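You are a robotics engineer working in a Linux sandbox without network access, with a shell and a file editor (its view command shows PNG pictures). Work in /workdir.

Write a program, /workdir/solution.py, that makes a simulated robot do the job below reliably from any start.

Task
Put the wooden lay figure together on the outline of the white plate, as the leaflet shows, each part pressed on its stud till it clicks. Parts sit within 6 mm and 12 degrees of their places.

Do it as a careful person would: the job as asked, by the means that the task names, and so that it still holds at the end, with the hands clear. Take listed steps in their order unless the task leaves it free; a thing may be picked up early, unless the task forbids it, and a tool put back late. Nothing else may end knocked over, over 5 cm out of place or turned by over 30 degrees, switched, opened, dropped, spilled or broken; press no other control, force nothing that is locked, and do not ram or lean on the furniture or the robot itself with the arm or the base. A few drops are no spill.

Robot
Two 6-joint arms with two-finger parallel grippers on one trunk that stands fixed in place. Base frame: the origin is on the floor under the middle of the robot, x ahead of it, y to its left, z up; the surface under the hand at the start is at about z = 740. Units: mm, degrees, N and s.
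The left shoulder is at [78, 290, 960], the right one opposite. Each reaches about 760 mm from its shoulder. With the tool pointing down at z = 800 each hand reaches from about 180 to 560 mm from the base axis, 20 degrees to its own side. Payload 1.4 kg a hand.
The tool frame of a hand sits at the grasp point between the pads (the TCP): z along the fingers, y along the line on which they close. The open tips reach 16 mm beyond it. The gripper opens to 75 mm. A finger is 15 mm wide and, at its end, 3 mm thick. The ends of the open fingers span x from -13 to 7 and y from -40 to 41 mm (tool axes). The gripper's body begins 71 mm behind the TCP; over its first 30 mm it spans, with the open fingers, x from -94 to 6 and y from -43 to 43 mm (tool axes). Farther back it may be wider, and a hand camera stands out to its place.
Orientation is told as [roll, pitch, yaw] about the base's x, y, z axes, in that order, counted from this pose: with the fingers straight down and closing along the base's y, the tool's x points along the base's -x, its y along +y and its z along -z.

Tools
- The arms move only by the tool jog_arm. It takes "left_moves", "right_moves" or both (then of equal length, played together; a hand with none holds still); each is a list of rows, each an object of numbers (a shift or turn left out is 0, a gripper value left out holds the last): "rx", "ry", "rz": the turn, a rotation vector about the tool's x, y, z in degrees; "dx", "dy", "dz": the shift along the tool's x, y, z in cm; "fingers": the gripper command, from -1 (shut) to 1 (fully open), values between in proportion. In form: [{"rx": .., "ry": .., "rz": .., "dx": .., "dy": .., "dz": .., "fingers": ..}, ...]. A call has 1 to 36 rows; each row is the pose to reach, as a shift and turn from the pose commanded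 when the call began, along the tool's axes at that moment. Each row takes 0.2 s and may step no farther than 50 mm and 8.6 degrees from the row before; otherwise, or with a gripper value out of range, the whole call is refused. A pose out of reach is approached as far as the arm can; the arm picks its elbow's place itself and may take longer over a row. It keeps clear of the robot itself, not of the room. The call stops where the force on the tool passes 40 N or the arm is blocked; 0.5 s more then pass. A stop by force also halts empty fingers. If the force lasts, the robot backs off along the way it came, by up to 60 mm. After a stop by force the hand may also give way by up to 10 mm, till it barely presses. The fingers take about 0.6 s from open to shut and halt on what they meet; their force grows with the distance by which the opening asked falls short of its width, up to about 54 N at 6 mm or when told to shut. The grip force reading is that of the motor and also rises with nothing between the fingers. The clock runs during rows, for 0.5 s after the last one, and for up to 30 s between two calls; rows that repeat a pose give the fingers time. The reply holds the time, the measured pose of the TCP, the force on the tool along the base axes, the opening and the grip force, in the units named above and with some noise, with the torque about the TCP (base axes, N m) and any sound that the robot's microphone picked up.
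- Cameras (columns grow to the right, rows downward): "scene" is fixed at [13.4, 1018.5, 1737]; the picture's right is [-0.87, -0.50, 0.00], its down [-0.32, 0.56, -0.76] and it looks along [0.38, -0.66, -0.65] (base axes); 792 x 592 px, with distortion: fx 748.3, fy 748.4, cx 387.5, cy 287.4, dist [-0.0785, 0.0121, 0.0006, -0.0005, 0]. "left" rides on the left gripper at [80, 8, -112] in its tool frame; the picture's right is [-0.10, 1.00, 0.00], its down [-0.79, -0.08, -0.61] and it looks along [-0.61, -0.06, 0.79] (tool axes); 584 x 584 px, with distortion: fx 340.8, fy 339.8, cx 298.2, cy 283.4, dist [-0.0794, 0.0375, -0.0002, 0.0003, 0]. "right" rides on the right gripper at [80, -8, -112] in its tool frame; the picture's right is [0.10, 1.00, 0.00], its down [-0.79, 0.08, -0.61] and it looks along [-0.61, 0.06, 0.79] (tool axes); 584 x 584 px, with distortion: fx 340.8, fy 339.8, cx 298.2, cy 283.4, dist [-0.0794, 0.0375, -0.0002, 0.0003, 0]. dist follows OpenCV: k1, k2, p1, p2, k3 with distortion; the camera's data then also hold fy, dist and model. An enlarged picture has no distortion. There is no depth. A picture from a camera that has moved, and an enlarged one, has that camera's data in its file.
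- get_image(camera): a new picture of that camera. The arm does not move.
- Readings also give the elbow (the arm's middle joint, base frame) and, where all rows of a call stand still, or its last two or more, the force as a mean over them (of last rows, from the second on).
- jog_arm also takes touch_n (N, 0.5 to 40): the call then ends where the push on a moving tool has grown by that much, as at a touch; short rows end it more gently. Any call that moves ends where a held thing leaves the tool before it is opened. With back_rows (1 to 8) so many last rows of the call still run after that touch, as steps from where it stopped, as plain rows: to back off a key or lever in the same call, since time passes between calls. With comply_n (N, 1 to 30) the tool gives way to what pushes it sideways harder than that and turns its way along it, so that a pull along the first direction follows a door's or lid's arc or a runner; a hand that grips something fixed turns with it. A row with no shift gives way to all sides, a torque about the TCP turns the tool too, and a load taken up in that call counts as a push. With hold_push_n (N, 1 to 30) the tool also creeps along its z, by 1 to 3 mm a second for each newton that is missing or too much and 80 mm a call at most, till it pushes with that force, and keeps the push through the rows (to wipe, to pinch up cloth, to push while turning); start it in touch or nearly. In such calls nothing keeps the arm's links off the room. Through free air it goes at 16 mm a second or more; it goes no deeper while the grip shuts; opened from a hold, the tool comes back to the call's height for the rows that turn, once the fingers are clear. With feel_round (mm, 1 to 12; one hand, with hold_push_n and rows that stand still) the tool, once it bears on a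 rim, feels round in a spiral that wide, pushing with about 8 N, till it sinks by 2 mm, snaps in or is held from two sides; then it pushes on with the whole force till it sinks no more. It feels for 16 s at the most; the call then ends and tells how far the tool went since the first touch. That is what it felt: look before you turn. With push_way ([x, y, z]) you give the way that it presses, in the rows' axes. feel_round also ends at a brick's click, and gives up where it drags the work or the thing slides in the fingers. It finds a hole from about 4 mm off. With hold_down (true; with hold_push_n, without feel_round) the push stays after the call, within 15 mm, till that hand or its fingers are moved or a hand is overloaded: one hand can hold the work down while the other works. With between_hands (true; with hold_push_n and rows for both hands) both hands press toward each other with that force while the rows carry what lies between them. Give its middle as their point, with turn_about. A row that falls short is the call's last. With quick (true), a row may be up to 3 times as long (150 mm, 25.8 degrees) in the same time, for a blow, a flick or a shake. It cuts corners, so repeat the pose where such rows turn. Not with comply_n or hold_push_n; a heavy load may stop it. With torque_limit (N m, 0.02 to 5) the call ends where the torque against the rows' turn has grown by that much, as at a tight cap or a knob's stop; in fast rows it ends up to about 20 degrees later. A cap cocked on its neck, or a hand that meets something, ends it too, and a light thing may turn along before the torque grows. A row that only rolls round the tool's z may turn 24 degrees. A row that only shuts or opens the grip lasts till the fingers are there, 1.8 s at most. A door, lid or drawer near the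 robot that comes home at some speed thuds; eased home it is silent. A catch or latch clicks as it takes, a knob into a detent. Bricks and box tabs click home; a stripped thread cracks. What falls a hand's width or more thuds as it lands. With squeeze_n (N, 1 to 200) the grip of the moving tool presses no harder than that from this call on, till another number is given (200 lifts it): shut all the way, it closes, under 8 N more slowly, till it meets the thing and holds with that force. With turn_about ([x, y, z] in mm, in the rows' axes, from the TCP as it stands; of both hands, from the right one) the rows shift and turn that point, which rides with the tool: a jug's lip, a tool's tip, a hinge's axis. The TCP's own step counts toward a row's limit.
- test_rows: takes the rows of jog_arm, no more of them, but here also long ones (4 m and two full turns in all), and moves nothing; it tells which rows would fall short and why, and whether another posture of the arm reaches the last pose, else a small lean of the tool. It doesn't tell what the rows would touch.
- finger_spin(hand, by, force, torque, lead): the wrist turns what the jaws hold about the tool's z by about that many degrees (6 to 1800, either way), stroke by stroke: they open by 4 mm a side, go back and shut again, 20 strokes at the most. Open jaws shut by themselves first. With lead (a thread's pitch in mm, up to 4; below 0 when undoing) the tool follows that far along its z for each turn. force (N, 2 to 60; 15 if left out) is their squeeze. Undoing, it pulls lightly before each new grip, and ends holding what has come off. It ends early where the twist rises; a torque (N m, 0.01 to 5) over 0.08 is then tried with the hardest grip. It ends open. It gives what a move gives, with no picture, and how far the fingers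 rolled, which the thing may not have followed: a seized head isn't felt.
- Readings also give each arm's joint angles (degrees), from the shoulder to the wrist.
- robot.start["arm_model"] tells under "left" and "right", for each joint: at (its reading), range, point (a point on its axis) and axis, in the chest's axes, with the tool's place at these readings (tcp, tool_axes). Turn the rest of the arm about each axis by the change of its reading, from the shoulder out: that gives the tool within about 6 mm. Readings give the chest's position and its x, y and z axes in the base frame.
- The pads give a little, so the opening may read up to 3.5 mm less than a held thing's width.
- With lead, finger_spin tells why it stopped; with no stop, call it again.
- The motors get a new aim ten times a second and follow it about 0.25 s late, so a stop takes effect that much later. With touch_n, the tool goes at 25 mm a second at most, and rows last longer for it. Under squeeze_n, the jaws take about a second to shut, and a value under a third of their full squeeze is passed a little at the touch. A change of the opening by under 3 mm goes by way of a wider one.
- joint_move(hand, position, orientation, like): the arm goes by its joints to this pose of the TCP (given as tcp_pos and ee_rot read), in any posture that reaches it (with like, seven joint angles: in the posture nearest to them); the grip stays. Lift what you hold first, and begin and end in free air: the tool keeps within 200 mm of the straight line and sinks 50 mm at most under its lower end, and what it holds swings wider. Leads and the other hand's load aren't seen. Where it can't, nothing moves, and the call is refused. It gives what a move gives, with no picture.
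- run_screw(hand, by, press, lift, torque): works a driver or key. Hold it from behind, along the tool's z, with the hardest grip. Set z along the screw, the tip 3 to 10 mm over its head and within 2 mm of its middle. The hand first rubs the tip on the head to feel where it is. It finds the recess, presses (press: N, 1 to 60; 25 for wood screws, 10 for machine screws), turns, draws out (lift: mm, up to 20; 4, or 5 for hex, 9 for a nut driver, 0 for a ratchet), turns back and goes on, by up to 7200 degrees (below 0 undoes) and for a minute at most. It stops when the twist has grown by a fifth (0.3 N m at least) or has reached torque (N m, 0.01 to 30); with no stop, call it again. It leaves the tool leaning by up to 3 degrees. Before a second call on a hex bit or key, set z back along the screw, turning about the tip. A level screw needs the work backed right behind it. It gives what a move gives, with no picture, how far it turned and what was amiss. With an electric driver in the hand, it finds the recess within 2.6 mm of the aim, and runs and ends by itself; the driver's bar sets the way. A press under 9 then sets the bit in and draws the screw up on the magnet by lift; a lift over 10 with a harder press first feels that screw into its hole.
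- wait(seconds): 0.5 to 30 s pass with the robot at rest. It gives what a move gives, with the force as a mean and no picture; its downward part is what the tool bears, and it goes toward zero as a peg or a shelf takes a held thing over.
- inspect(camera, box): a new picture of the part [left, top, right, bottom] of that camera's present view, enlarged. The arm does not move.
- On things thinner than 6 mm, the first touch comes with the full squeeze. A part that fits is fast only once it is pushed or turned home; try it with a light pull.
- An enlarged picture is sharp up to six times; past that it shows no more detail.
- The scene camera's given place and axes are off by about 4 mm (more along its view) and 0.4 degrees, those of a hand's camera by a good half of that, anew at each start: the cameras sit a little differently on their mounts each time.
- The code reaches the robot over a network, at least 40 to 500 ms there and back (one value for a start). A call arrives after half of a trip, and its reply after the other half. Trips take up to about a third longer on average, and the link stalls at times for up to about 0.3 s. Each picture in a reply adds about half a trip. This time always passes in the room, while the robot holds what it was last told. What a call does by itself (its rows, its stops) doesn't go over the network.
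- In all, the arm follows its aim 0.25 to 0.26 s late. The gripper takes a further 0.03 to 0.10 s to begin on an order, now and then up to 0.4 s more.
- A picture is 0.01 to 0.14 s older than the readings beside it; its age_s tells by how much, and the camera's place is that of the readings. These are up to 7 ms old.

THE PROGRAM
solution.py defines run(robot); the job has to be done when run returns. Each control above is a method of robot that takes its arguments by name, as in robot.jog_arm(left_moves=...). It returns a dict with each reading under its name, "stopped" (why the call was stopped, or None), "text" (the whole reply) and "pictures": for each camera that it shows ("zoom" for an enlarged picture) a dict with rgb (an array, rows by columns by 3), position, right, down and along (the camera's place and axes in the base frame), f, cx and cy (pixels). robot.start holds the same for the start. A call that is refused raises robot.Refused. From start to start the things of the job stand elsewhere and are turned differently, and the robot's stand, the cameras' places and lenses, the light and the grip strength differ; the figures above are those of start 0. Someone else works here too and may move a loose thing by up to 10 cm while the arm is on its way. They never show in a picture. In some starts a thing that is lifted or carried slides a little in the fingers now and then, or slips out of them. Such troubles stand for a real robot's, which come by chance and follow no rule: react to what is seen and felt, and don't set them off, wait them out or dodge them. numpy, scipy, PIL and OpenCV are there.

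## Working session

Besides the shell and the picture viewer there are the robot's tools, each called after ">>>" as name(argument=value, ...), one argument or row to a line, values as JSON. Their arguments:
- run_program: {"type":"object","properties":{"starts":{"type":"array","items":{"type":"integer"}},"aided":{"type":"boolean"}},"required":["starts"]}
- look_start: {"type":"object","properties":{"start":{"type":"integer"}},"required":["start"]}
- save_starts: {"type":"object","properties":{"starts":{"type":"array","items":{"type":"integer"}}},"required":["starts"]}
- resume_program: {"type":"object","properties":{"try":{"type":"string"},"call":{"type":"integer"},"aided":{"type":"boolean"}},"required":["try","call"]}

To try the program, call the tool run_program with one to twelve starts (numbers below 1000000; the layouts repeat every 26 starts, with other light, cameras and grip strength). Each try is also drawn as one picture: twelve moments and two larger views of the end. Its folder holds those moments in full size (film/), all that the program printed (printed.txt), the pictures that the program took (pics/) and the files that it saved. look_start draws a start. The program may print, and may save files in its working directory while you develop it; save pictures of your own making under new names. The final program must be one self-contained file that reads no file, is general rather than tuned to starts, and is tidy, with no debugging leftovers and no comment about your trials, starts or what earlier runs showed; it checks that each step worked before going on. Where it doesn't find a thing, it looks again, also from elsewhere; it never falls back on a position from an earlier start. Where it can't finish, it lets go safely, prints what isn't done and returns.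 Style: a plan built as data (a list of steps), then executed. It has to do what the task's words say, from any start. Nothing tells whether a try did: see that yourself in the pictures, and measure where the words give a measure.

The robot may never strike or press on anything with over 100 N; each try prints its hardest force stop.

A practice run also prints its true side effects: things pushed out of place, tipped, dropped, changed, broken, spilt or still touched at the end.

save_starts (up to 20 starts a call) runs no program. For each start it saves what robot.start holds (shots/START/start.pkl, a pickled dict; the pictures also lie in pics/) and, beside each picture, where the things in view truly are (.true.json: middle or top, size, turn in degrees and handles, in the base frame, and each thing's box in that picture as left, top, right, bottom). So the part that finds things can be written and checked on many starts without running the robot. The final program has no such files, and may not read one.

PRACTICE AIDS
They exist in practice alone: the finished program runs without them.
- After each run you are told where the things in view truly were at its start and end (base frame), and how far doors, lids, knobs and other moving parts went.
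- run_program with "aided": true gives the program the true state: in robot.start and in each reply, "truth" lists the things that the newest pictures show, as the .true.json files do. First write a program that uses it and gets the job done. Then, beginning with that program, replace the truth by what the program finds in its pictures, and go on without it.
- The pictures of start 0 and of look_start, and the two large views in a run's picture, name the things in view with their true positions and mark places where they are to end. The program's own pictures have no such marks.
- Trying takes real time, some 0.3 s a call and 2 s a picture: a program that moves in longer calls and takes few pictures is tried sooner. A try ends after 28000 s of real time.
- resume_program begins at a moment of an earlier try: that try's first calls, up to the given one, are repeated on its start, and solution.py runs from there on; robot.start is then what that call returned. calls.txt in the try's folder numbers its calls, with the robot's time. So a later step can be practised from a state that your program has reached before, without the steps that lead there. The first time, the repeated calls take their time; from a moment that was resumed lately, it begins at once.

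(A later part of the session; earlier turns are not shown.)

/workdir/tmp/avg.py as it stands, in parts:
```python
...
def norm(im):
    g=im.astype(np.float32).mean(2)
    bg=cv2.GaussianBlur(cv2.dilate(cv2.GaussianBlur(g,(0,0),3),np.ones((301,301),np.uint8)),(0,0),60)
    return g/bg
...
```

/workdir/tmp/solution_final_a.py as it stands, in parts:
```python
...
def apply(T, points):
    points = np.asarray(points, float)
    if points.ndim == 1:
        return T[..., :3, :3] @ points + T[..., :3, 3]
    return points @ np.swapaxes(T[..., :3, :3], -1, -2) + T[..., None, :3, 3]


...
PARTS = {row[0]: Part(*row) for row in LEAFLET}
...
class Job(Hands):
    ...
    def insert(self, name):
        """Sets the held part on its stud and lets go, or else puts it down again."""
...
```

>>> run_program(
  starts=[104,105,106,107,108,110,111,112,113,114],
)

```text
start 104: the program ran to its end; ended at 1328 s after 885 calls; force stops 0; side effects: none; picture: runs/043_start104/film.png
truly, at the start (base frame, mm): wooden pelvis middle [662.0, -299.0, 759.0], turned -72.0 degrees; wooden waist middle [484.0, -369.0, 755.0], turned 173.0 degrees; wooden chest middle [641.0, 499.0, 760.0], turned -8.0 degrees; wooden neck middle [329.0, 247.0, 751.0], turned 127.0 degrees; wooden head middle [490.0, 382.0, 760.0], turned -28.0 degrees; pale thigh middle [402.0, 306.0, 759.0], turned -171.0 degrees; pale shin middle [402.0, 186.0, 758.0], turned -177.0 degrees; pale foot middle [660.0, 395.0, 757.0], turned 156.0 degrees; pale upper arm middle [393.0, 416.0, 758.0], turned -170.0 degrees; pale forearm middle [355.0, 122.0, 757.0], turned -26.0 degrees; pale hand middle [402.0, 245.0, 757.0], turned 180.0 degrees; dark thigh middle [604.0, -205.0, 759.0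], turned 155.0 degrees; dark shin middle [512.0, -260.0, 758.0], turned -93.0 degrees; dark foot middle [410.0, 55.0, 757.0], turned 164.0 degrees; dark upper arm middle [324.0, -106.0, 749.0], turned -143.0 degrees; dark forearm middle [431.0, -295.0, 757.0], turned -39.0 degrees
truly, at the end (base frame, mm): wooden pelvis middle [580.0, 98.0, 768.0], turned -92.0 degrees; wooden waist middle [581.0, 143.0, 768.0], turned -88.0 degrees; wooden chest middle [584.0, 193.0, 769.0], turned -94.0 degrees; wooden neck middle [585.0, 240.0, 766.0], turned -88.0 degrees; wooden head middle [583.0, 275.0, 769.0], turned -93.0 degrees; pale thigh middle [554.0, 30.0, 768.0], turned -91.0 degrees; pale shin middle [543.0, -51.0, 767.0], turned -91.0 degrees; pale foot middle [533.0, -107.0, 766.0], turned -91.0 degrees; pale upper arm middle [529.0, 185.0, 767.0], turned -90.0 degrees; pale forearm middle [511.0, 133.0, 766.0], turned -93.0 degrees; pale hand middle [512.0, 85.0, 766.0], turned -91.0 degrees; dark thigh middle [609.0, 30.0, 768.0], turned -91.0 degrees; dark shin middle [615.0, -49.0, 767.0], turned -92.0 degrees; dark foot middle [613.0, -105.0, 766.0], turned -91.0 degrees; dark upper arm middle [643.0, 180.0, 767.0], turned -90.0 degrees; dark forearm middle [652.0, 131.0, 766.0], turned -92.0 degrees
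18 of 18 parts are on their studs; 0 of them didn't click.

start 105: the program ran to its end; ended at 1375 s after 880 calls; force stops 0; side effects: none; picture: runs/043_start105/film.png
truly, at the start (base frame, mm): wooden pelvis middle [456.0, -408.0, 759.0], turned -94.0 degrees; wooden waist middle [404.0, -528.0, 758.0], turned 134.0 degrees; wooden chest middle [591.0, 270.0, 760.0], turned 122.0 degrees; wooden neck middle [289.0, 281.0, 757.0], turned -6.0 degrees; wooden head middle [366.0, 279.0, 760.0], turned 175.0 degrees; pale thigh middle [468.0, 391.0, 750.0], turned -7.0 degrees; pale shin middle [258.0, -96.0, 748.0], turned -93.0 degrees; pale foot middle [276.0, 119.0, 749.0], turned -94.0 degrees; pale upper arm middle [473.0, 272.0, 758.0], turned 148.0 degrees; pale forearm middle [392.0, 185.0, 757.0], turned 23.0 degrees; pale hand middle [352.0, 45.0, 757.0], turned -180.0 degrees; dark thigh middle [352.0, -265.0, 759.0], turned 162.0 degrees; dark shin middle [564.0, -452.0, 758.0], turned 178.0 degrees; dark foot middle [360.0, -145.0, 757.0], turned 164.0 degrees; dark upper arm middle [318.0, -523.0, 758.0], turned 134.0 degrees; dark forearm middle [362.0, -417.0, 757.0], turned 122.0 degrees
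truly, at the end (base frame, mm): wooden pelvis middle [530.0, -97.0, 768.0], turned -90.0 degrees; wooden waist middle [531.0, -51.0, 768.0], turned -89.0 degrees; wooden chest middle [532.0, -1.0, 769.0], turned -89.0 degrees; wooden neck middle [530.0, 46.0, 766.0], turned -90.0 degrees; wooden head middle [527.0, 81.0, 769.0], turned -89.0 degrees; pale thigh middle [507.0, -165.0, 768.0], turned -89.0 degrees; pale shin middle [499.0, -246.0, 767.0], turned -90.0 degrees; pale foot middle [491.0, -303.0, 766.0], turned -88.0 degrees; pale upper arm middle [475.0, -13.0, 767.0], turned -89.0 degrees; pale forearm middle [460.0, -66.0, 766.0], turned -89.0 degrees; pale hand middle [463.0, -114.0, 766.0], turned -91.0 degrees; dark thigh middle [562.0, -163.0, 768.0], turned -89.0 degrees; dark shin middle [572.0, -242.0, 767.0], turned -89.0 degrees; dark foot middle [572.0, -298.0, 766.0], turned -90.0 degrees; dark upper arm middle [590.0, -10.0, 767.0], turned -88.0 degrees; dark forearm middle [602.0, -59.0, 766.0], turned -89.0 degrees
18 of 18 parts are on their studs; 0 of them didn't click.

start 106: the program ran to its end; ended at 1222 s after 833 calls; force stops 0; side effects: none; picture: runs/043_start106/film.png
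truly, at the start (base frame, mm): wooden pelvis middle [626.0, -394.0, 759.0], turned 127.0 degrees; wooden waist middle [402.0, -438.0, 758.0], turned 5.0 degrees; wooden chest middle [652.0, 309.0, 757.0], turned 95.0 degrees; wooden neck middle [398.0, 422.0, 757.0], turned 81.0 degrees; wooden head middle [483.0, 408.0, 760.0], turned 55.0 degrees; pale thigh middle [544.0, 404.0, 759.0], turned 86.0 degrees; pale shin middle [352.0, 86.0, 758.0], turned -177.0 degrees; pale foot middle [518.0, 281.0, 757.0], turned -84.0 degrees; pale upper arm middle [352.0, 265.0, 758.0], turned -144.0 degrees; pale forearm middle [273.0, 55.0, 748.0], turned -87.0 degrees; pale hand middle [352.0, 145.0, 757.0], turned -180.0 degrees; dark thigh middle [352.0, -166.0, 759.0], turned 162.0 degrees; dark shin middle [312.0, -274.0, 758.0], turned 6.0 degrees; dark foot middle [361.0, -27.0, 757.0], turned 22.0 degrees; dark upper arm middle [352.0, -105.0, 758.0], turned 141.0 degrees; dark forearm middle [308.0, -396.0, 757.0], turned 121.0 degrees
truly, at the end (base frame, mm): wooden pelvis middle [527.0, 7.0, 768.0], turned -88.0 degrees; wooden waist middle [527.0, 52.0, 768.0], turned -89.0 degrees; wooden chest middle [527.0, 102.0, 769.0], turned -89.0 degrees; wooden neck middle [526.0, 149.0, 766.0], turned -88.0 degrees; wooden head middle [522.0, 184.0, 769.0], turned -89.0 degrees; pale thigh middle [504.0, -62.0, 768.0], turned -89.0 degrees; pale shin middle [497.0, -144.0, 767.0], turned -89.0 degrees; pale foot middle [490.0, -200.0, 766.0], turned -90.0 degrees; pale upper arm middle [471.0, 90.0, 767.0], turned -89.0 degrees; pale forearm middle [456.0, 37.0, 766.0], turned -89.0 degrees; pale hand middle [459.0, -10.0, 766.0], turned -88.0 degrees; dark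 thigh middle [559.0, -59.0, 768.0], turned -88.0 degrees; dark shin middle [570.0, -138.0, 767.0], turned -88.0 degrees; dark foot middle [570.0, -194.0, 766.0], turned -89.0 degrees; dark upper arm middle [586.0, 93.0, 767.0], turned -88.0 degrees; dark forearm middle [597.0, 44.0, 766.0], turned -89.0 degrees
18 of 18 parts are on their studs; 0 of them didn't click.

start 107: the program ran to its end; ended at 1479 s after 931 calls; force stops 0; side effects: none; picture: runs/043_start107/film.png
truly, at the start (base frame, mm): wooden pelvis middle [595.0, -421.0, 757.0], turned 93.0 degrees; wooden waist middle [712.0, -248.0, 758.0], turned 138.0 degrees; wooden chest middle [766.0, 380.0, 760.0], turned -159.0 degrees; wooden neck middle [684.0, 470.0, 757.0], turned -19.0 degrees; wooden head middle [459.0, 462.0, 760.0], turned 157.0 degrees; pale thigh middle [508.0, 245.0, 759.0], turned -19.0 degrees; pale shin middle [420.0, -67.0, 749.0], turned 104.0 degrees; pale foot middle [581.0, 512.0, 748.0], turned -8.0 degrees; pale upper arm middle [518.0, 362.0, 758.0], turned 26.0 degrees; pale forearm middle [524.0, 121.0, 757.0], turned -121.0 degrees; pale hand middle [502.0, 195.0, 757.0], turned -180.0 degrees; dark thigh middle [519.0, -165.0, 759.0], turned -8.0 degrees; dark shin middle [502.0, -234.0, 758.0], turned -173.0 degrees; dark foot middle [510.0, 5.0, 757.0], turned 164.0 degrees; dark upper arm middle [502.0, -55.0, 758.0], turned 141.0 degrees; dark forearm middle [554.0, -324.0, 757.0], turned 168.0 degrees
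truly, at the end (base frame, mm): wooden pelvis middle [680.0, 51.0, 768.0], turned -90.0 degrees; wooden waist middle [681.0, 96.0, 768.0], turned -91.0 degrees; wooden chest middle [683.0, 146.0, 769.0], turned -90.0 degrees; wooden neck middle [683.0, 193.0, 766.0], turned -91.0 degrees; wooden head middle [681.0, 228.0, 769.0], turned -90.0 degrees; pale thigh middle [655.0, -17.0, 768.0], turned -91.0 degrees; pale shin middle [645.0, -99.0, 767.0], turned -91.0 degrees; pale foot middle [637.0, -155.0, 766.0], turned -90.0 degrees; pale upper arm middle [626.0, 135.0, 767.0], turned -91.0 degrees; pale forearm middle [610.0, 84.0, 766.0], turned -89.0 degrees; pale hand middle [612.0, 36.0, 766.0], turned -92.0 degrees; dark thigh middle [710.0, -16.0, 768.0], turned -91.0 degrees; dark shin middle [718.0, -96.0, 767.0], turned -90.0 degrees; dark foot middle [717.0, -152.0, 766.0], turned -90.0 degrees; dark upper arm middle [741.0, 136.0, 767.0], turned -90.0 degrees; dark forearm middle [752.0, 87.0, 766.0], turned -90.0 degrees
18 of 18 parts are on their studs; 0 of them didn't click.

start 108: the program ran to its end; ended at 1227 s after 863 calls; force stops 0; side effects: none; picture: runs/043_start108/film.png
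truly, at the start (base frame, mm): wooden pelvis middle [460.0, -576.0, 756.0], turned -171.0 degrees; wooden waist middle [567.0, -408.0, 758.0], turned -21.0 degrees; wooden chest middle [612.0, 210.0, 760.0], turned -179.0 degrees; wooden neck middle [407.0, 282.0, 757.0], turned 3.0 degrees; wooden head middle [657.0, 313.0, 760.0], turned 45.0 degrees; pale thigh middle [406.0, 203.0, 759.0], turned 155.0 degrees; pale shin middle [374.0, 1.0, 758.0], turned 0.0 degrees; pale foot middle [466.0, 325.0, 757.0], turned 1.0 degrees; pale upper arm middle [516.0, 250.0, 758.0], turned 81.0 degrees; pale forearm middle [423.0, -54.0, 757.0], turned -6.0 degrees; pale hand middle [402.0, 45.0, 757.0], turned -180.0 degrees; dark thigh middle [402.0, -266.0, 759.0], turned 162.0 degrees; dark shin middle [638.0, -515.0, 758.0], turned 7.0 degrees; dark foot middle [310.0, -233.0, 748.0], turned -109.0 degrees; dark upper arm middle [402.0, -205.0, 758.0], turned 141.0 degrees; dark forearm middle [348.0, -525.0, 757.0], turned -174.0 degrees
truly, at the end (base frame, mm): wooden pelvis middle [581.0, -97.0, 768.0], turned -90.0 degrees; wooden waist middle [583.0, -52.0, 768.0], turned -91.0 degrees; wooden chest middle [584.0, -2.0, 769.0], turned -90.0 degrees; wooden neck middle [583.0, 45.0, 766.0], turned -89.0 degrees; wooden head middle [581.0, 80.0, 769.0], turned -90.0 degrees; pale thigh middle [557.0, -165.0, 768.0], turned -90.0 degrees; pale shin middle [549.0, -247.0, 767.0], turned -89.0 degrees; pale foot middle [541.0, -303.0, 766.0], turned -91.0 degrees; pale upper arm middle [527.0, -13.0, 767.0], turned -90.0 degrees; pale forearm middle [511.0, -65.0, 766.0], turned -90.0 degrees; pale hand middle [514.0, -113.0, 766.0], turned -90.0 degrees;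 dark thigh middle [613.0, -164.0, 768.0], turned -90.0 degrees; dark shin middle [621.0, -243.0, 767.0], turned -90.0 degrees; dark foot middle [620.0, -299.0, 766.0], turned -89.0 degrees; dark upper arm middle [642.0, -12.0, 767.0], turned -90.0 degrees; dark forearm middle [653.0, -61.0, 766.0], turned -90.0 degrees
18 of 18 parts are on their studs; 0 of them didn't click.

start 110: the program ran to its end; ended at 1458 s after 921 calls; force stops 0; side effects: none; picture: runs/043_start110/film.png
truly, at the start (base frame, mm): wooden pelvis middle [674.0, -403.0, 759.0], turned 8.0 degrees; wooden waist middle [587.0, -442.0, 758.0], turned -133.0 degrees; wooden chest middle [662.0, 210.0, 760.0], turned -179.0 degrees; wooden neck middle [650.0, 324.0, 757.0], turned 20.0 degrees; wooden head middle [592.0, 432.0, 751.0], turned 125.0 degrees; pale thigh middle [464.0, 332.0, 759.0], turned 87.0 degrees; pale shin middle [466.0, -76.0, 758.0], turned 24.0 degrees; pale foot middle [362.0, 15.0, 750.0], turned -92.0 degrees; pale upper arm middle [536.0, 263.0, 758.0], turned -91.0 degrees; pale forearm middle [367.0, 143.0, 748.0], turned 80.0 degrees; pale hand middle [452.0, 45.0, 757.0], turned -180.0 degrees; dark thigh middle [452.0, -266.0, 759.0], turned 162.0 degrees; dark shin middle [461.0, -388.0, 758.0], turned -13.0 degrees; dark foot middle [460.0, -145.0, 757.0], turned 164.0 degrees; dark upper arm middle [483.0, 127.0, 758.0], turned 1.0 degrees; dark forearm middle [381.0, -463.0, 754.0], turned 37.0 degrees
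truly, at the end (base frame, mm): wooden pelvis middle [630.0, -96.0, 768.0], turned -89.0 degrees; wooden waist middle [630.0, -50.0, 768.0], turned -90.0 degrees; wooden chest middle [631.0, 0.0, 769.0], turned -89.0 degrees; wooden neck middle [630.0, 47.0, 766.0], turned -90.0 degrees; wooden head middle [627.0, 82.0, 769.0], turned -89.0 degrees; pale thigh middle [606.0, -164.0, 768.0], turned -89.0 degrees; pale shin middle [599.0, -246.0, 767.0], turned -89.0 degrees; pale foot middle [591.0, -302.0, 766.0], turned -90.0 degrees; pale upper arm middle [574.0, -12.0, 767.0], turned -90.0 degrees; pale forearm middle [559.0, -64.0, 766.0], turned -89.0 degrees; pale hand middle [562.0, -112.0, 766.0], turned -89.0 degrees; dark thigh middle [661.0, -162.0, 768.0], turned -90.0 degrees; dark shin middle [669.0, -241.0, 767.0], turned -90.0 degrees; dark foot middle [669.0, -297.0, 766.0], turned -89.0 degrees; dark upper arm middle [689.0, -9.0, 767.0], turned -89.0 degrees; dark forearm middle [701.0, -59.0, 766.0], turned -88.0 degrees
18 of 18 parts are on their studs; 0 of them didn't click.

start 111: the program ran to its end; ended at 1228 s after 826 calls; force stops 0; side effects: none; picture: runs/043_start111/film.png
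truly, at the start (base frame, mm): wooden pelvis middle [629.0, -390.0, 759.0], turned 138.0 degrees; wooden waist middle [350.0, -452.0, 758.0], turned 117.0 degrees; wooden chest middle [537.0, 495.0, 751.0], turned -126.0 degrees; wooden neck middle [416.0, 454.0, 751.0], turned 32.0 degrees; wooden head middle [651.0, 317.0, 754.0], turned 26.0 degrees; pale thigh middle [518.0, 284.0, 759.0], turned -7.0 degrees; pale shin middle [352.0, 86.0, 758.0], turned -177.0 degrees; pale foot middle [458.0, 373.0, 757.0], turned -34.0 degrees; pale upper arm middle [341.0, 421.0, 758.0], turned 80.0 degrees; pale forearm middle [258.0, 111.0, 748.0], turned 74.0 degrees; pale hand middle [352.0, 145.0, 757.0], turned -180.0 degrees; dark thigh middle [396.0, -342.0, 759.0], turned 89.0 degrees; dark shin middle [311.0, -322.0, 758.0], turned 103.0 degrees; dark foot middle [312.0, -26.0, 757.0], turned -26.0 degrees; dark upper arm middle [352.0, -105.0, 758.0], turned 141.0 degrees; dark forearm middle [519.0, -407.0, 757.0], turned 178.0 degrees
truly, at the end (base frame, mm): wooden pelvis middle [527.0, -4.0, 768.0], turned -91.0 degrees; wooden waist middle [529.0, 41.0, 768.0], turned -91.0 degrees; wooden chest middle [531.0, 91.0, 769.0], turned -91.0 degrees; wooden neck middle [531.0, 138.0, 766.0], turned -91.0 degrees; wooden head middle [529.0, 173.0, 769.0], turned -92.0 degrees; pale thigh middle [501.0, -72.0, 768.0], turned -91.0 degrees; pale shin middle [491.0, -153.0, 767.0], turned -91.0 degrees; pale foot middle [482.0, -209.0, 766.0], turned -91.0 degrees; pale upper arm middle [474.0, 81.0, 767.0], turned -91.0 degrees; pale forearm middle [458.0, 30.0, 766.0], turned -90.0 degrees; pale hand middle [459.0, -18.0, 766.0], turned -91.0 degrees;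 dark thigh middle [556.0, -71.0, 768.0], turned -91.0 degrees; dark shin middle [563.0, -151.0, 767.0], turned -91.0 degrees; dark foot middle [561.0, -207.0, 766.0], turned -90.0 degrees; dark upper arm middle [589.0, 80.0, 767.0], turned -90.0 degrees; dark forearm middle [599.0, 31.0, 766.0], turned -91.0 degrees
18 of 18 parts are on their studs; 0 of them didn't click.

start 112: the program ran to its end; ended at 1769 s after 993 calls; force stops 0; side effects: none; picture: runs/043_start112/film.png
truly, at the start (base frame, mm): wooden pelvis middle [517.0, -426.0, 759.0], turned 16.0 degrees; wooden waist middle [433.0, -337.0, 758.0], turned -16.0 degrees; wooden chest middle [562.0, 310.0, 760.0], turned -179.0 degrees; wooden neck middle [496.0, 441.0, 757.0], turned 67.0 degrees; wooden head middle [345.0, 313.0, 760.0], turned 34.0 degrees; pale thigh middle [419.0, 421.0, 759.0], turned 141.0 degrees; pale shin middle [352.0, 86.0, 758.0], turned -177.0 degrees; pale foot middle [297.0, 398.0, 757.0], turned -169.0 degrees; pale upper arm middle [577.0, 412.0, 758.0], turned -159.0 degrees; pale forearm middle [345.0, 25.0, 757.0], turned 38.0 degrees; pale hand middle [352.0, 145.0, 757.0], turned -180.0 degrees; dark thigh middle [365.0, -220.0, 759.0], turned 74.0 degrees; dark shin middle [263.0, -341.0, 749.0], turned -87.0 degrees; dark foot middle [360.0, -45.0, 757.0], turned 164.0 degrees; dark upper arm middle [352.0, -105.0, 758.0], turned 141.0 degrees; dark forearm middle [628.0, -323.0, 757.0], turned 82.0 degrees
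truly, at the end (base frame, mm): wooden pelvis middle [528.0, 3.0, 768.0], turned -89.0 degrees; wooden waist middle [528.0, 49.0, 768.0], turned -90.0 degrees; wooden chest middle [530.0, 99.0, 769.0], turned -89.0 degrees; wooden neck middle [529.0, 146.0, 766.0], turned -89.0 degrees; wooden head middle [525.0, 181.0, 769.0], turned -89.0 degrees; pale thigh middle [505.0, -65.0, 768.0], turned -89.0 degrees; pale shin middle [498.0, -147.0, 767.0], turned -89.0 degrees; pale foot middle [490.0, -203.0, 766.0], turned -89.0 degrees; pale upper arm middle [473.0, 87.0, 767.0], turned -89.0 degrees; pale forearm middle [458.0, 35.0, 766.0], turned -89.0 degrees; pale hand middle [461.0, -13.0, 766.0], turned -89.0 degrees; dark thigh middle [560.0, -63.0, 768.0], turned -90.0 degrees; dark shin middle [569.0, -142.0, 767.0], turned -88.0 degrees; dark foot middle [570.0, -198.0, 766.0], turned -89.0 degrees; dark upper arm middle [588.0, 89.0, 767.0], turned -90.0 degrees; dark forearm middle [599.0, 40.0, 766.0], turned -89.0 degrees
18 of 18 parts are on their studs; 0 of them didn't click.

start 113: the program ran to its end; ended at 1503 s after 885 calls; force stops 0; side effects: none; picture: runs/043_start113/film.png
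truly, at the start (base frame, mm): wooden pelvis middle [620.0, -386.0, 759.0], turned 61.0 degrees; wooden waist middle [609.0, -243.0, 758.0], turned -80.0 degrees; wooden chest middle [612.0, 360.0, 760.0], turned -179.0 degrees; wooden neck middle [478.0, 344.0, 757.0], turned 162.0 degrees; wooden head middle [575.0, 563.0, 751.0], turned -166.0 degrees; pale thigh middle [587.0, 456.0, 759.0], turned 173.0 degrees; pale shin middle [375.0, 263.0, 758.0], turned 129.0 degrees; pale foot middle [736.0, 400.0, 749.0], turned -100.0 degrees; pale upper arm middle [337.0, 364.0, 757.0], turned -84.0 degrees; pale forearm middle [442.0, -19.0, 757.0], turned 101.0 degrees; pale hand middle [402.0, 195.0, 757.0], turned -180.0 degrees; dark thigh middle [350.0, -119.0, 759.0], turned 32.0 degrees; dark shin middle [419.0, -289.0, 758.0], turned 72.0 degrees; dark foot middle [329.0, -26.0, 748.0], turned 80.0 degrees; dark upper arm middle [511.0, -275.0, 758.0], turned 91.0 degrees; dark forearm middle [324.0, -301.0, 748.0], turned 79.0 degrees
truly, at the end (base frame, mm): wooden pelvis middle [578.0, 51.0, 768.0], turned -90.0 degrees; wooden waist middle [579.0, 96.0, 768.0], turned -89.0 degrees; wooden chest middle [581.0, 146.0, 769.0], turned -91.0 degrees; wooden neck middle [580.0, 193.0, 766.0], turned -89.0 degrees; wooden head middle [577.0, 228.0, 769.0], turned -90.0 degrees; pale thigh middle [554.0, -17.0, 768.0], turned -90.0 degrees; pale shin middle [546.0, -99.0, 767.0], turned -90.0 degrees; pale foot middle [538.0, -155.0, 766.0], turned -90.0 degrees; pale upper arm middle [525.0, 136.0, 767.0], turned -90.0 degrees; pale forearm middle [509.0, 84.0, 766.0], turned -90.0 degrees; pale hand middle [511.0, 36.0, 766.0], turned -90.0 degrees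; dark thigh middle [610.0, -16.0, 768.0], turned -90.0 degrees; dark shin middle [618.0, -95.0, 767.0], turned -90.0 degrees; dark foot middle [617.0, -151.0, 766.0], turned -90.0 degrees; dark upper arm middle [639.0, 136.0, 767.0], turned -89.0 degrees; dark forearm middle [650.0, 86.0, 766.0], turned -89.0 degrees
18 of 18 parts are on their studs; 0 of them didn't click.

start 114: the program ran to its end; ended at 1672 s after 846 calls; force stops 0; side effects: none; picture: runs/043_start114/film.png
truly, at the start (base frame, mm): wooden pelvis middle [598.0, -402.0, 759.0], turned -179.0 degrees; wooden waist middle [692.0, -369.0, 754.0], turned -101.0 degrees; wooden chest middle [620.0, 253.0, 760.0], turned 8.0 degrees; wooden neck middle [600.0, 446.0, 748.0], turned 178.0 degrees; wooden head middle [540.0, 256.0, 760.0], turned -101.0 degrees; pale thigh middle [412.0, 368.0, 759.0], turned -176.0 degrees; pale shin middle [402.0, -17.0, 758.0], turned 119.0 degrees; pale foot middle [389.0, 284.0, 757.0], turned 100.0 degrees; pale upper arm middle [338.0, 161.0, 757.0], turned -109.0 degrees; pale forearm middle [327.0, -35.0, 749.0], turned 113.0 degrees; pale hand middle [402.0, 95.0, 757.0], turned 180.0 degrees; dark thigh middle [412.0, -266.0, 759.0], turned 146.0 degrees; dark shin middle [511.0, -368.0, 758.0], turned 116.0 degrees; dark foot middle [330.0, -180.0, 751.0], turned -36.0 degrees; dark upper arm middle [447.0, -492.0, 758.0], turned 158.0 degrees; dark forearm middle [319.0, -389.0, 748.0], turned 131.0 degrees
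truly, at the end (base frame, mm): wooden pelvis middle [577.0, -47.0, 768.0], turned -90.0 degrees; wooden waist middle [577.0, -1.0, 768.0], turned -89.0 degrees; wooden chest middle [578.0, 49.0, 769.0], turned -89.0 degrees; wooden neck middle [577.0, 96.0, 766.0], turned -89.0 degrees; wooden head middle [574.0, 130.0, 769.0], turned -89.0 degrees; pale thigh middle [553.0, -115.0, 768.0], turned -89.0 degrees; pale shin middle [545.0, -196.0, 767.0], turned -89.0 degrees; pale foot middle [538.0, -253.0, 766.0], turned -88.0 degrees; pale upper arm middle [522.0, 37.0, 767.0], turned -90.0 degrees; pale forearm middle [506.0, -15.0, 766.0], turned -88.0 degrees; pale hand middle [509.0, -63.0, 766.0], turned -90.0 degrees; dark thigh middle [608.0, -113.0, 768.0], turned -89.0 degrees; dark shin middle [617.0, -192.0, 767.0], turned -89.0 degrees; dark foot middle [617.0, -249.0, 766.0], turned -90.0 degrees; dark upper arm middle [636.0, 40.0, 767.0], turned -89.0 degrees; dark forearm middle [648.0, -10.0, 766.0], turned -89.0 degrees
18 of 18 parts are on their studs; 0 of them didn't click.
```

```bash
cd /workdir; ls runs/043_start104 runs/043_start104/film; ls runs/043_start104/pics | tail -5; ls runs/043_start104/pics | wc -l; tail -8 runs/043_start104/calls.txt; cat runs/043_start104/printed.txt; cat dev/sheet.py
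```

```text
runs/043_start104:
calls.txt
film
film.png
pics
printed.txt
solution.py

runs/043_start104/film:
00_0s.png
01_38s.png
02_90s.png
03_143s.png
04_212s.png
05_298s.png
06_462s.png
07_638s.png
08_789s.png
09_928s.png
10_1145s.png
11_1328s.png
927_zoom.png
930_zoom.json
930_zoom.png
943_zoom.json
943_zoom.png
632
878 1317.8 s jog_arm
879 1319.0 s jog_arm
880 1320.2 s jog_arm
881 1321.4 s jog_arm
882 1322.7 s jog_arm
883 1323.9 s jog_arm
884 1324.0 s inspect
885 1328.0 s jog_arm
18 of 18 parts are on their studs; 0 of them didn't click.
import sys,glob,cv2,numpy as np
# sheet.py run n n n ... : dbg pictures side by side
run=sys.argv[1]; ims=[]
for n in sys.argv[2:]:
    for f in sorted(glob.glob('/workdir/runs/%s/dbg/%04d_*'%(run,int(n))))[:1] if n.isdigit() else [n]:
        im=cv2.resize(cv2.imread(f),(460,460)); cv2.putText(im,f.split('/')[-1][:24],(4,16),0,.55,(255,0,0),2); ims.append(im)
ims+=[ims[0]*0]*(-len(ims)%3)
cv2.imwrite('/workdir/tmp/a.jpg',np.vstack([np.hstack(ims[i:i+3]) for i in range(0,len(ims),3)]))
```

View /workdir/runs/043_start104/film.png

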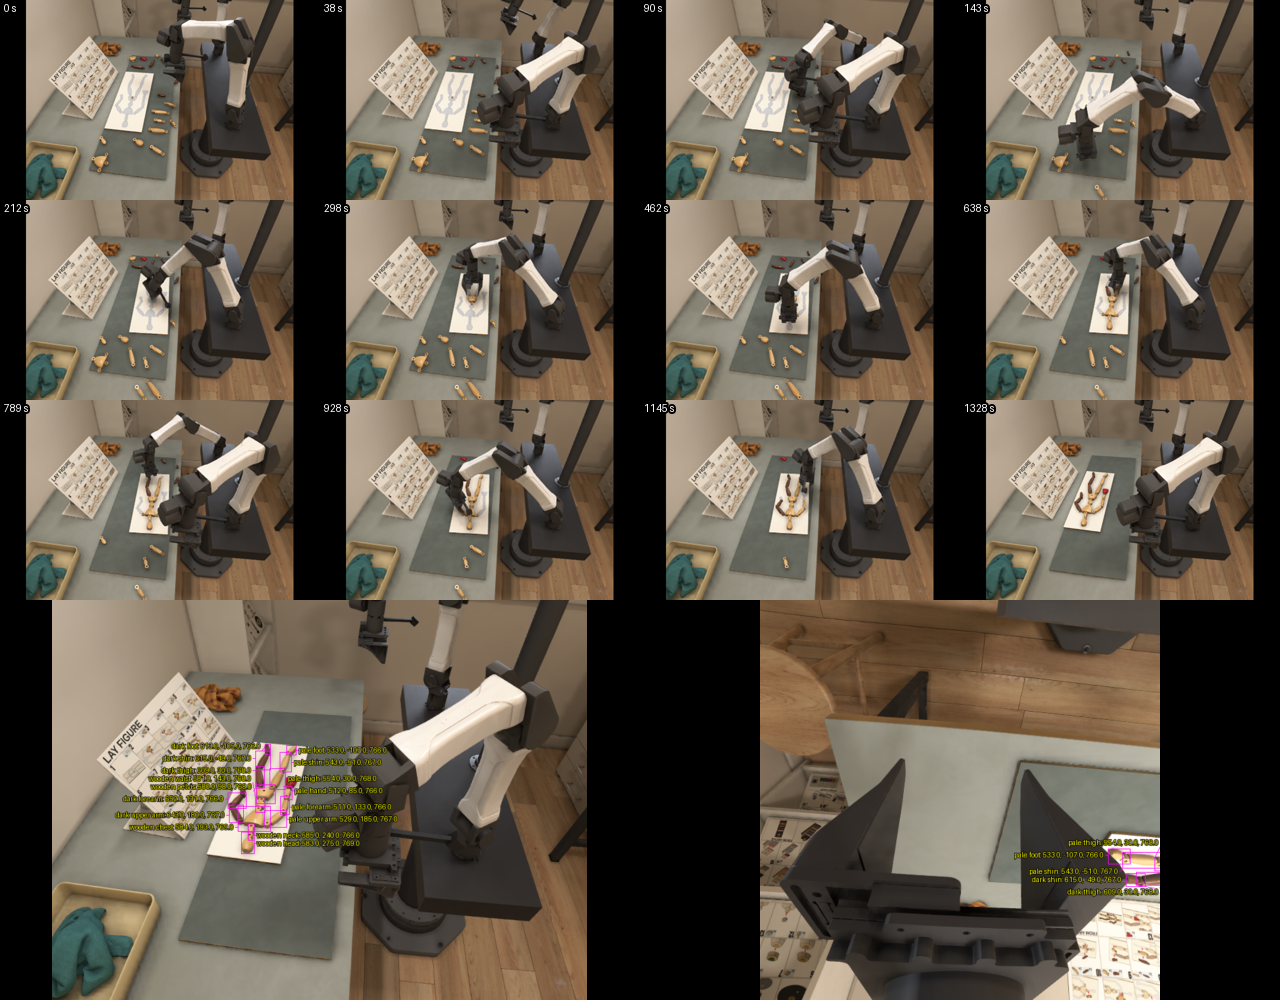

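```bash
cd /workdir && cat > dev/endsheet.py <<'E'
import sys,glob,cv2,numpy as np
ims=[];fl=[]
for d in sorted(glob.glob('/workdir/runs/%s_start*'%sys.argv[1])):
    fs=sorted(glob.glob(d+'/pics/*_zoom.png'),key=lambda f:int(f.split('/')[-1].split('_')[0]))
    im=cv2.resize(cv2.imread(fs[-1]),(480,480)); cv2.putText(im,d.split('/')[-1],(4,16),0,.55,(255,0,0),2); ims.append(im)
    im=cv2.imread(sorted(glob.glob(d+'/film/*.png'))[-1]); h,w=im.shape[:2]
    im=cv2.resize(im[int(.12*h):int(.95*h),int(.05*w):int(.67*w)],(480,480),interpolation=cv2.INTER_CUBIC); cv2.putText(im,d.split('/')[-1],(4,16),0,.55,(255,0,0),2); fl.append(im)
for name,a in (('a',ims),('b',fl)):
    a+=[a[0]*0]*(-len(a)%4)
    cv2.imwrite('/workdir/tmp/%s.jpg'%name,np.vstack([np.hstack(a[i:i+4]) for i in range(0,len(a),4)]))
E
python dev/endsheet.py 043; cat > dev/endcheck.py <<'E'
import sys,numpy as np
sys.path.insert(0,'/workdir'); import solution as S
names=["wooden pelvis","wooden waist","wooden chest","wooden neck","wooden head","pale thigh","pale shin","pale foot","pale upper arm","pale forearm","pale hand","dark thigh","dark shin","dark foot","dark upper arm","dark forearm"]
for line in open(sys.argv[1]):
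    s,*v=line.split(); v=np.array(v,float).reshape(16,4)
    # plate frame from the rigid fit of all middles; the middles are box middles in the figure's axes
    due=[]
    for n in names:
        c=S.apply(S.PARTS[n].seat,S.PARTS[n].corners); due.append((c.min(0)+c.max(0))/2)
    due=np.array(due); a,b=due[:,:2]-due[:,:2].mean(0),v[:,:2]-v[:,:2].mean(0)
    ang=np.arctan2((a[:,0]*b[:,1]-a[:,1]*b[:,0]).sum(),(a*b).sum()); R=np.array([[np.cos(ang),-np.sin(ang)],[np.sin(ang),np.cos(ang)]])
    e=np.linalg.norm(a@R.T-b,axis=1); t=v[:,3]-np.degrees(ang); z=v[:,2]-758-due[:,2]
    print(s,'heading %.1f  max off %.1f mm (%s)  max turn %.1f  dz %.1f..%.1f'%(np.degrees(ang),e.max(),names[e.argmax()],abs(t).max(),z.min(),z.max()))
E
cat > tmp/end043.txt <<'E'
104 580 98 768 -92 581 143 768 -88 584 193 769 -94 585 240 766 -88 583 275 769 -93 554 30 768 -91 543 -51 767 -91 533 -107 766 -91 529 185 767 -90 511 133 766 -93 512 85 766 -91 609 30 768 -91 615 -49 767 -92 613 -105 766 -91 643 180 767 -90 652 131 766 -92
105 530 -97 768 -90 531 -51 768 -89 532 -1 769 -89 530 46 766 -90 527 81 769 -89 507 -165 768 -89 499 -246 767 -90 491 -303 766 -88 475 -13 767 -89 460 -66 766 -89 463 -114 766 -91 562 -163 768 -89 572 -242 767 -89 572 -298 766 -90 590 -10 767 -88 602 -59 766 -89
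106 527 7 768 -88 527 52 768 -89 527 102 769 -89 526 149 766 -88 522 184 769 -89 504 -62 768 -89 497 -144 767 -89 490 -200 766 -90 471 90 767 -89 456 37 766 -89 459 -10 766 -88 559 -59 768 -88 570 -138 767 -88 570 -194 766 -89 586 93 767 -88 597 44 766 -89
107 680 51 768 -90 681 96 768 -91 683 146 769 -90 683 193 766 -91 681 228 769 -90 655 -17 768 -91 645 -99 767 -91 637 -155 766 -90 626 135 767 -91 610 84 766 -89 612 36 766 -92 710 -16 768 -91 718 -96 767 -90 717 -152 766 -90 741 136 767 -90 752 87 766 -90
108 581 -97 768 -90 583 -52 768 -91 584 -2 769 -90 583 45 766 -89 581 80 769 -90 557 -165 768 -90 549 -247 767 -89 541 -303 766 -91 527 -13 767 -90 511 -65 766 -90 514 -113 766 -90 613 -164 768 -90 621 -243 767 -90 620 -299 766 -89 642 -12 767 -90 653 -61 766 -90
110 630 -96 768 -89 630 -50 768 -90 631 0 769 -89 630 47 766 -90 627 82 769 -89 606 -164 768 -89 599 -246 767 -89 591 -302 766 -90 574 -12 767 -90 559 -64 766 -89 562 -112 766 -89 661 -162 768 -90 669 -241 767 -90 669 -297 766 -89 689 -9 767 -89 701 -59 766 -88
111 527 -4 768 -91 529 41 768 -91 531 91 769 -91 531 138 766 -91 529 173 769 -92 501 -72 768 -91 491 -153 767 -91 482 -209 766 -91 474 81 767 -91 458 30 766 -90 459 -18 766 -91 556 -71 768 -91 563 -151 767 -91 561 -207 766 -90 589 80 767 -90 599 31 766 -91
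112 528 3 768 -89 528 49 768 -90 530 99 769 -89 529 146 766 -89 525 181 769 -89 505 -65 768 -89 498 -147 767 -89 490 -203 766 -89 473 87 767 -89 458 35 766 -89 461 -13 766 -89 560 -63 768 -90 569 -142 767 -88 570 -198 766 -89 588 89 767 -90 599 40 766 -89
113 578 51 768 -90 579 96 768 -89 581 146 769 -91 580 193 766 -89 577 228 769 -90 554 -17 768 -90 546 -99 767 -90 538 -155 766 -90 525 136 767 -90 509 84 766 -90 511 36 766 -90 610 -16 768 -90 618 -95 767 -90 617 -151 766 -90 639 136 767 -89 650 86 766 -89
114 577 -47 768 -90 577 -1 768 -89 578 49 769 -89 577 96 766 -89 574 130 769 -89 553 -115 768 -89 545 -196 767 -89 538 -253 766 -88 522 37 767 -90 506 -15 766 -88 509 -63 766 -90 608 -113 768 -89 617 -192 767 -89 617 -249 766 -90 636 40 767 -89 648 -10 766 -89
E
python dev/endcheck.py tmp/end043.txt
```

```text
104 heading -91.5  max off 1.7 mm (dark upper arm)  max turn 3.5  dz -0.5..0.5
105 heading -89.2  max off 1.2 mm (dark forearm)  max turn 1.8  dz -0.5..0.5
106 heading -88.7  max off 0.9 mm (dark shin)  max turn 1.3  dz -0.5..0.5
107 heading -90.4  max off 1.2 mm (dark forearm)  max turn 1.6  dz -0.5..0.5
108 heading -89.9  max off 0.7 mm (wooden pelvis)  max turn 1.1  dz -0.5..0.5
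110 heading -89.4  max off 1.2 mm (pale shin)  max turn 1.4  dz -0.5..0.5
111 heading -91.0  max off 0.7 mm (dark forearm)  max turn 1.0  dz -0.5..0.5
112 heading -89.2  max off 0.9 mm (wooden waist)  max turn 1.2  dz -0.5..0.5
113 heading -89.9  max off 1.0 mm (dark forearm)  max turn 1.1  dz -0.5..0.5
114 heading -89.4  max off 0.7 mm (dark forearm)  max turn 1.4  dz -0.5..0.5
```

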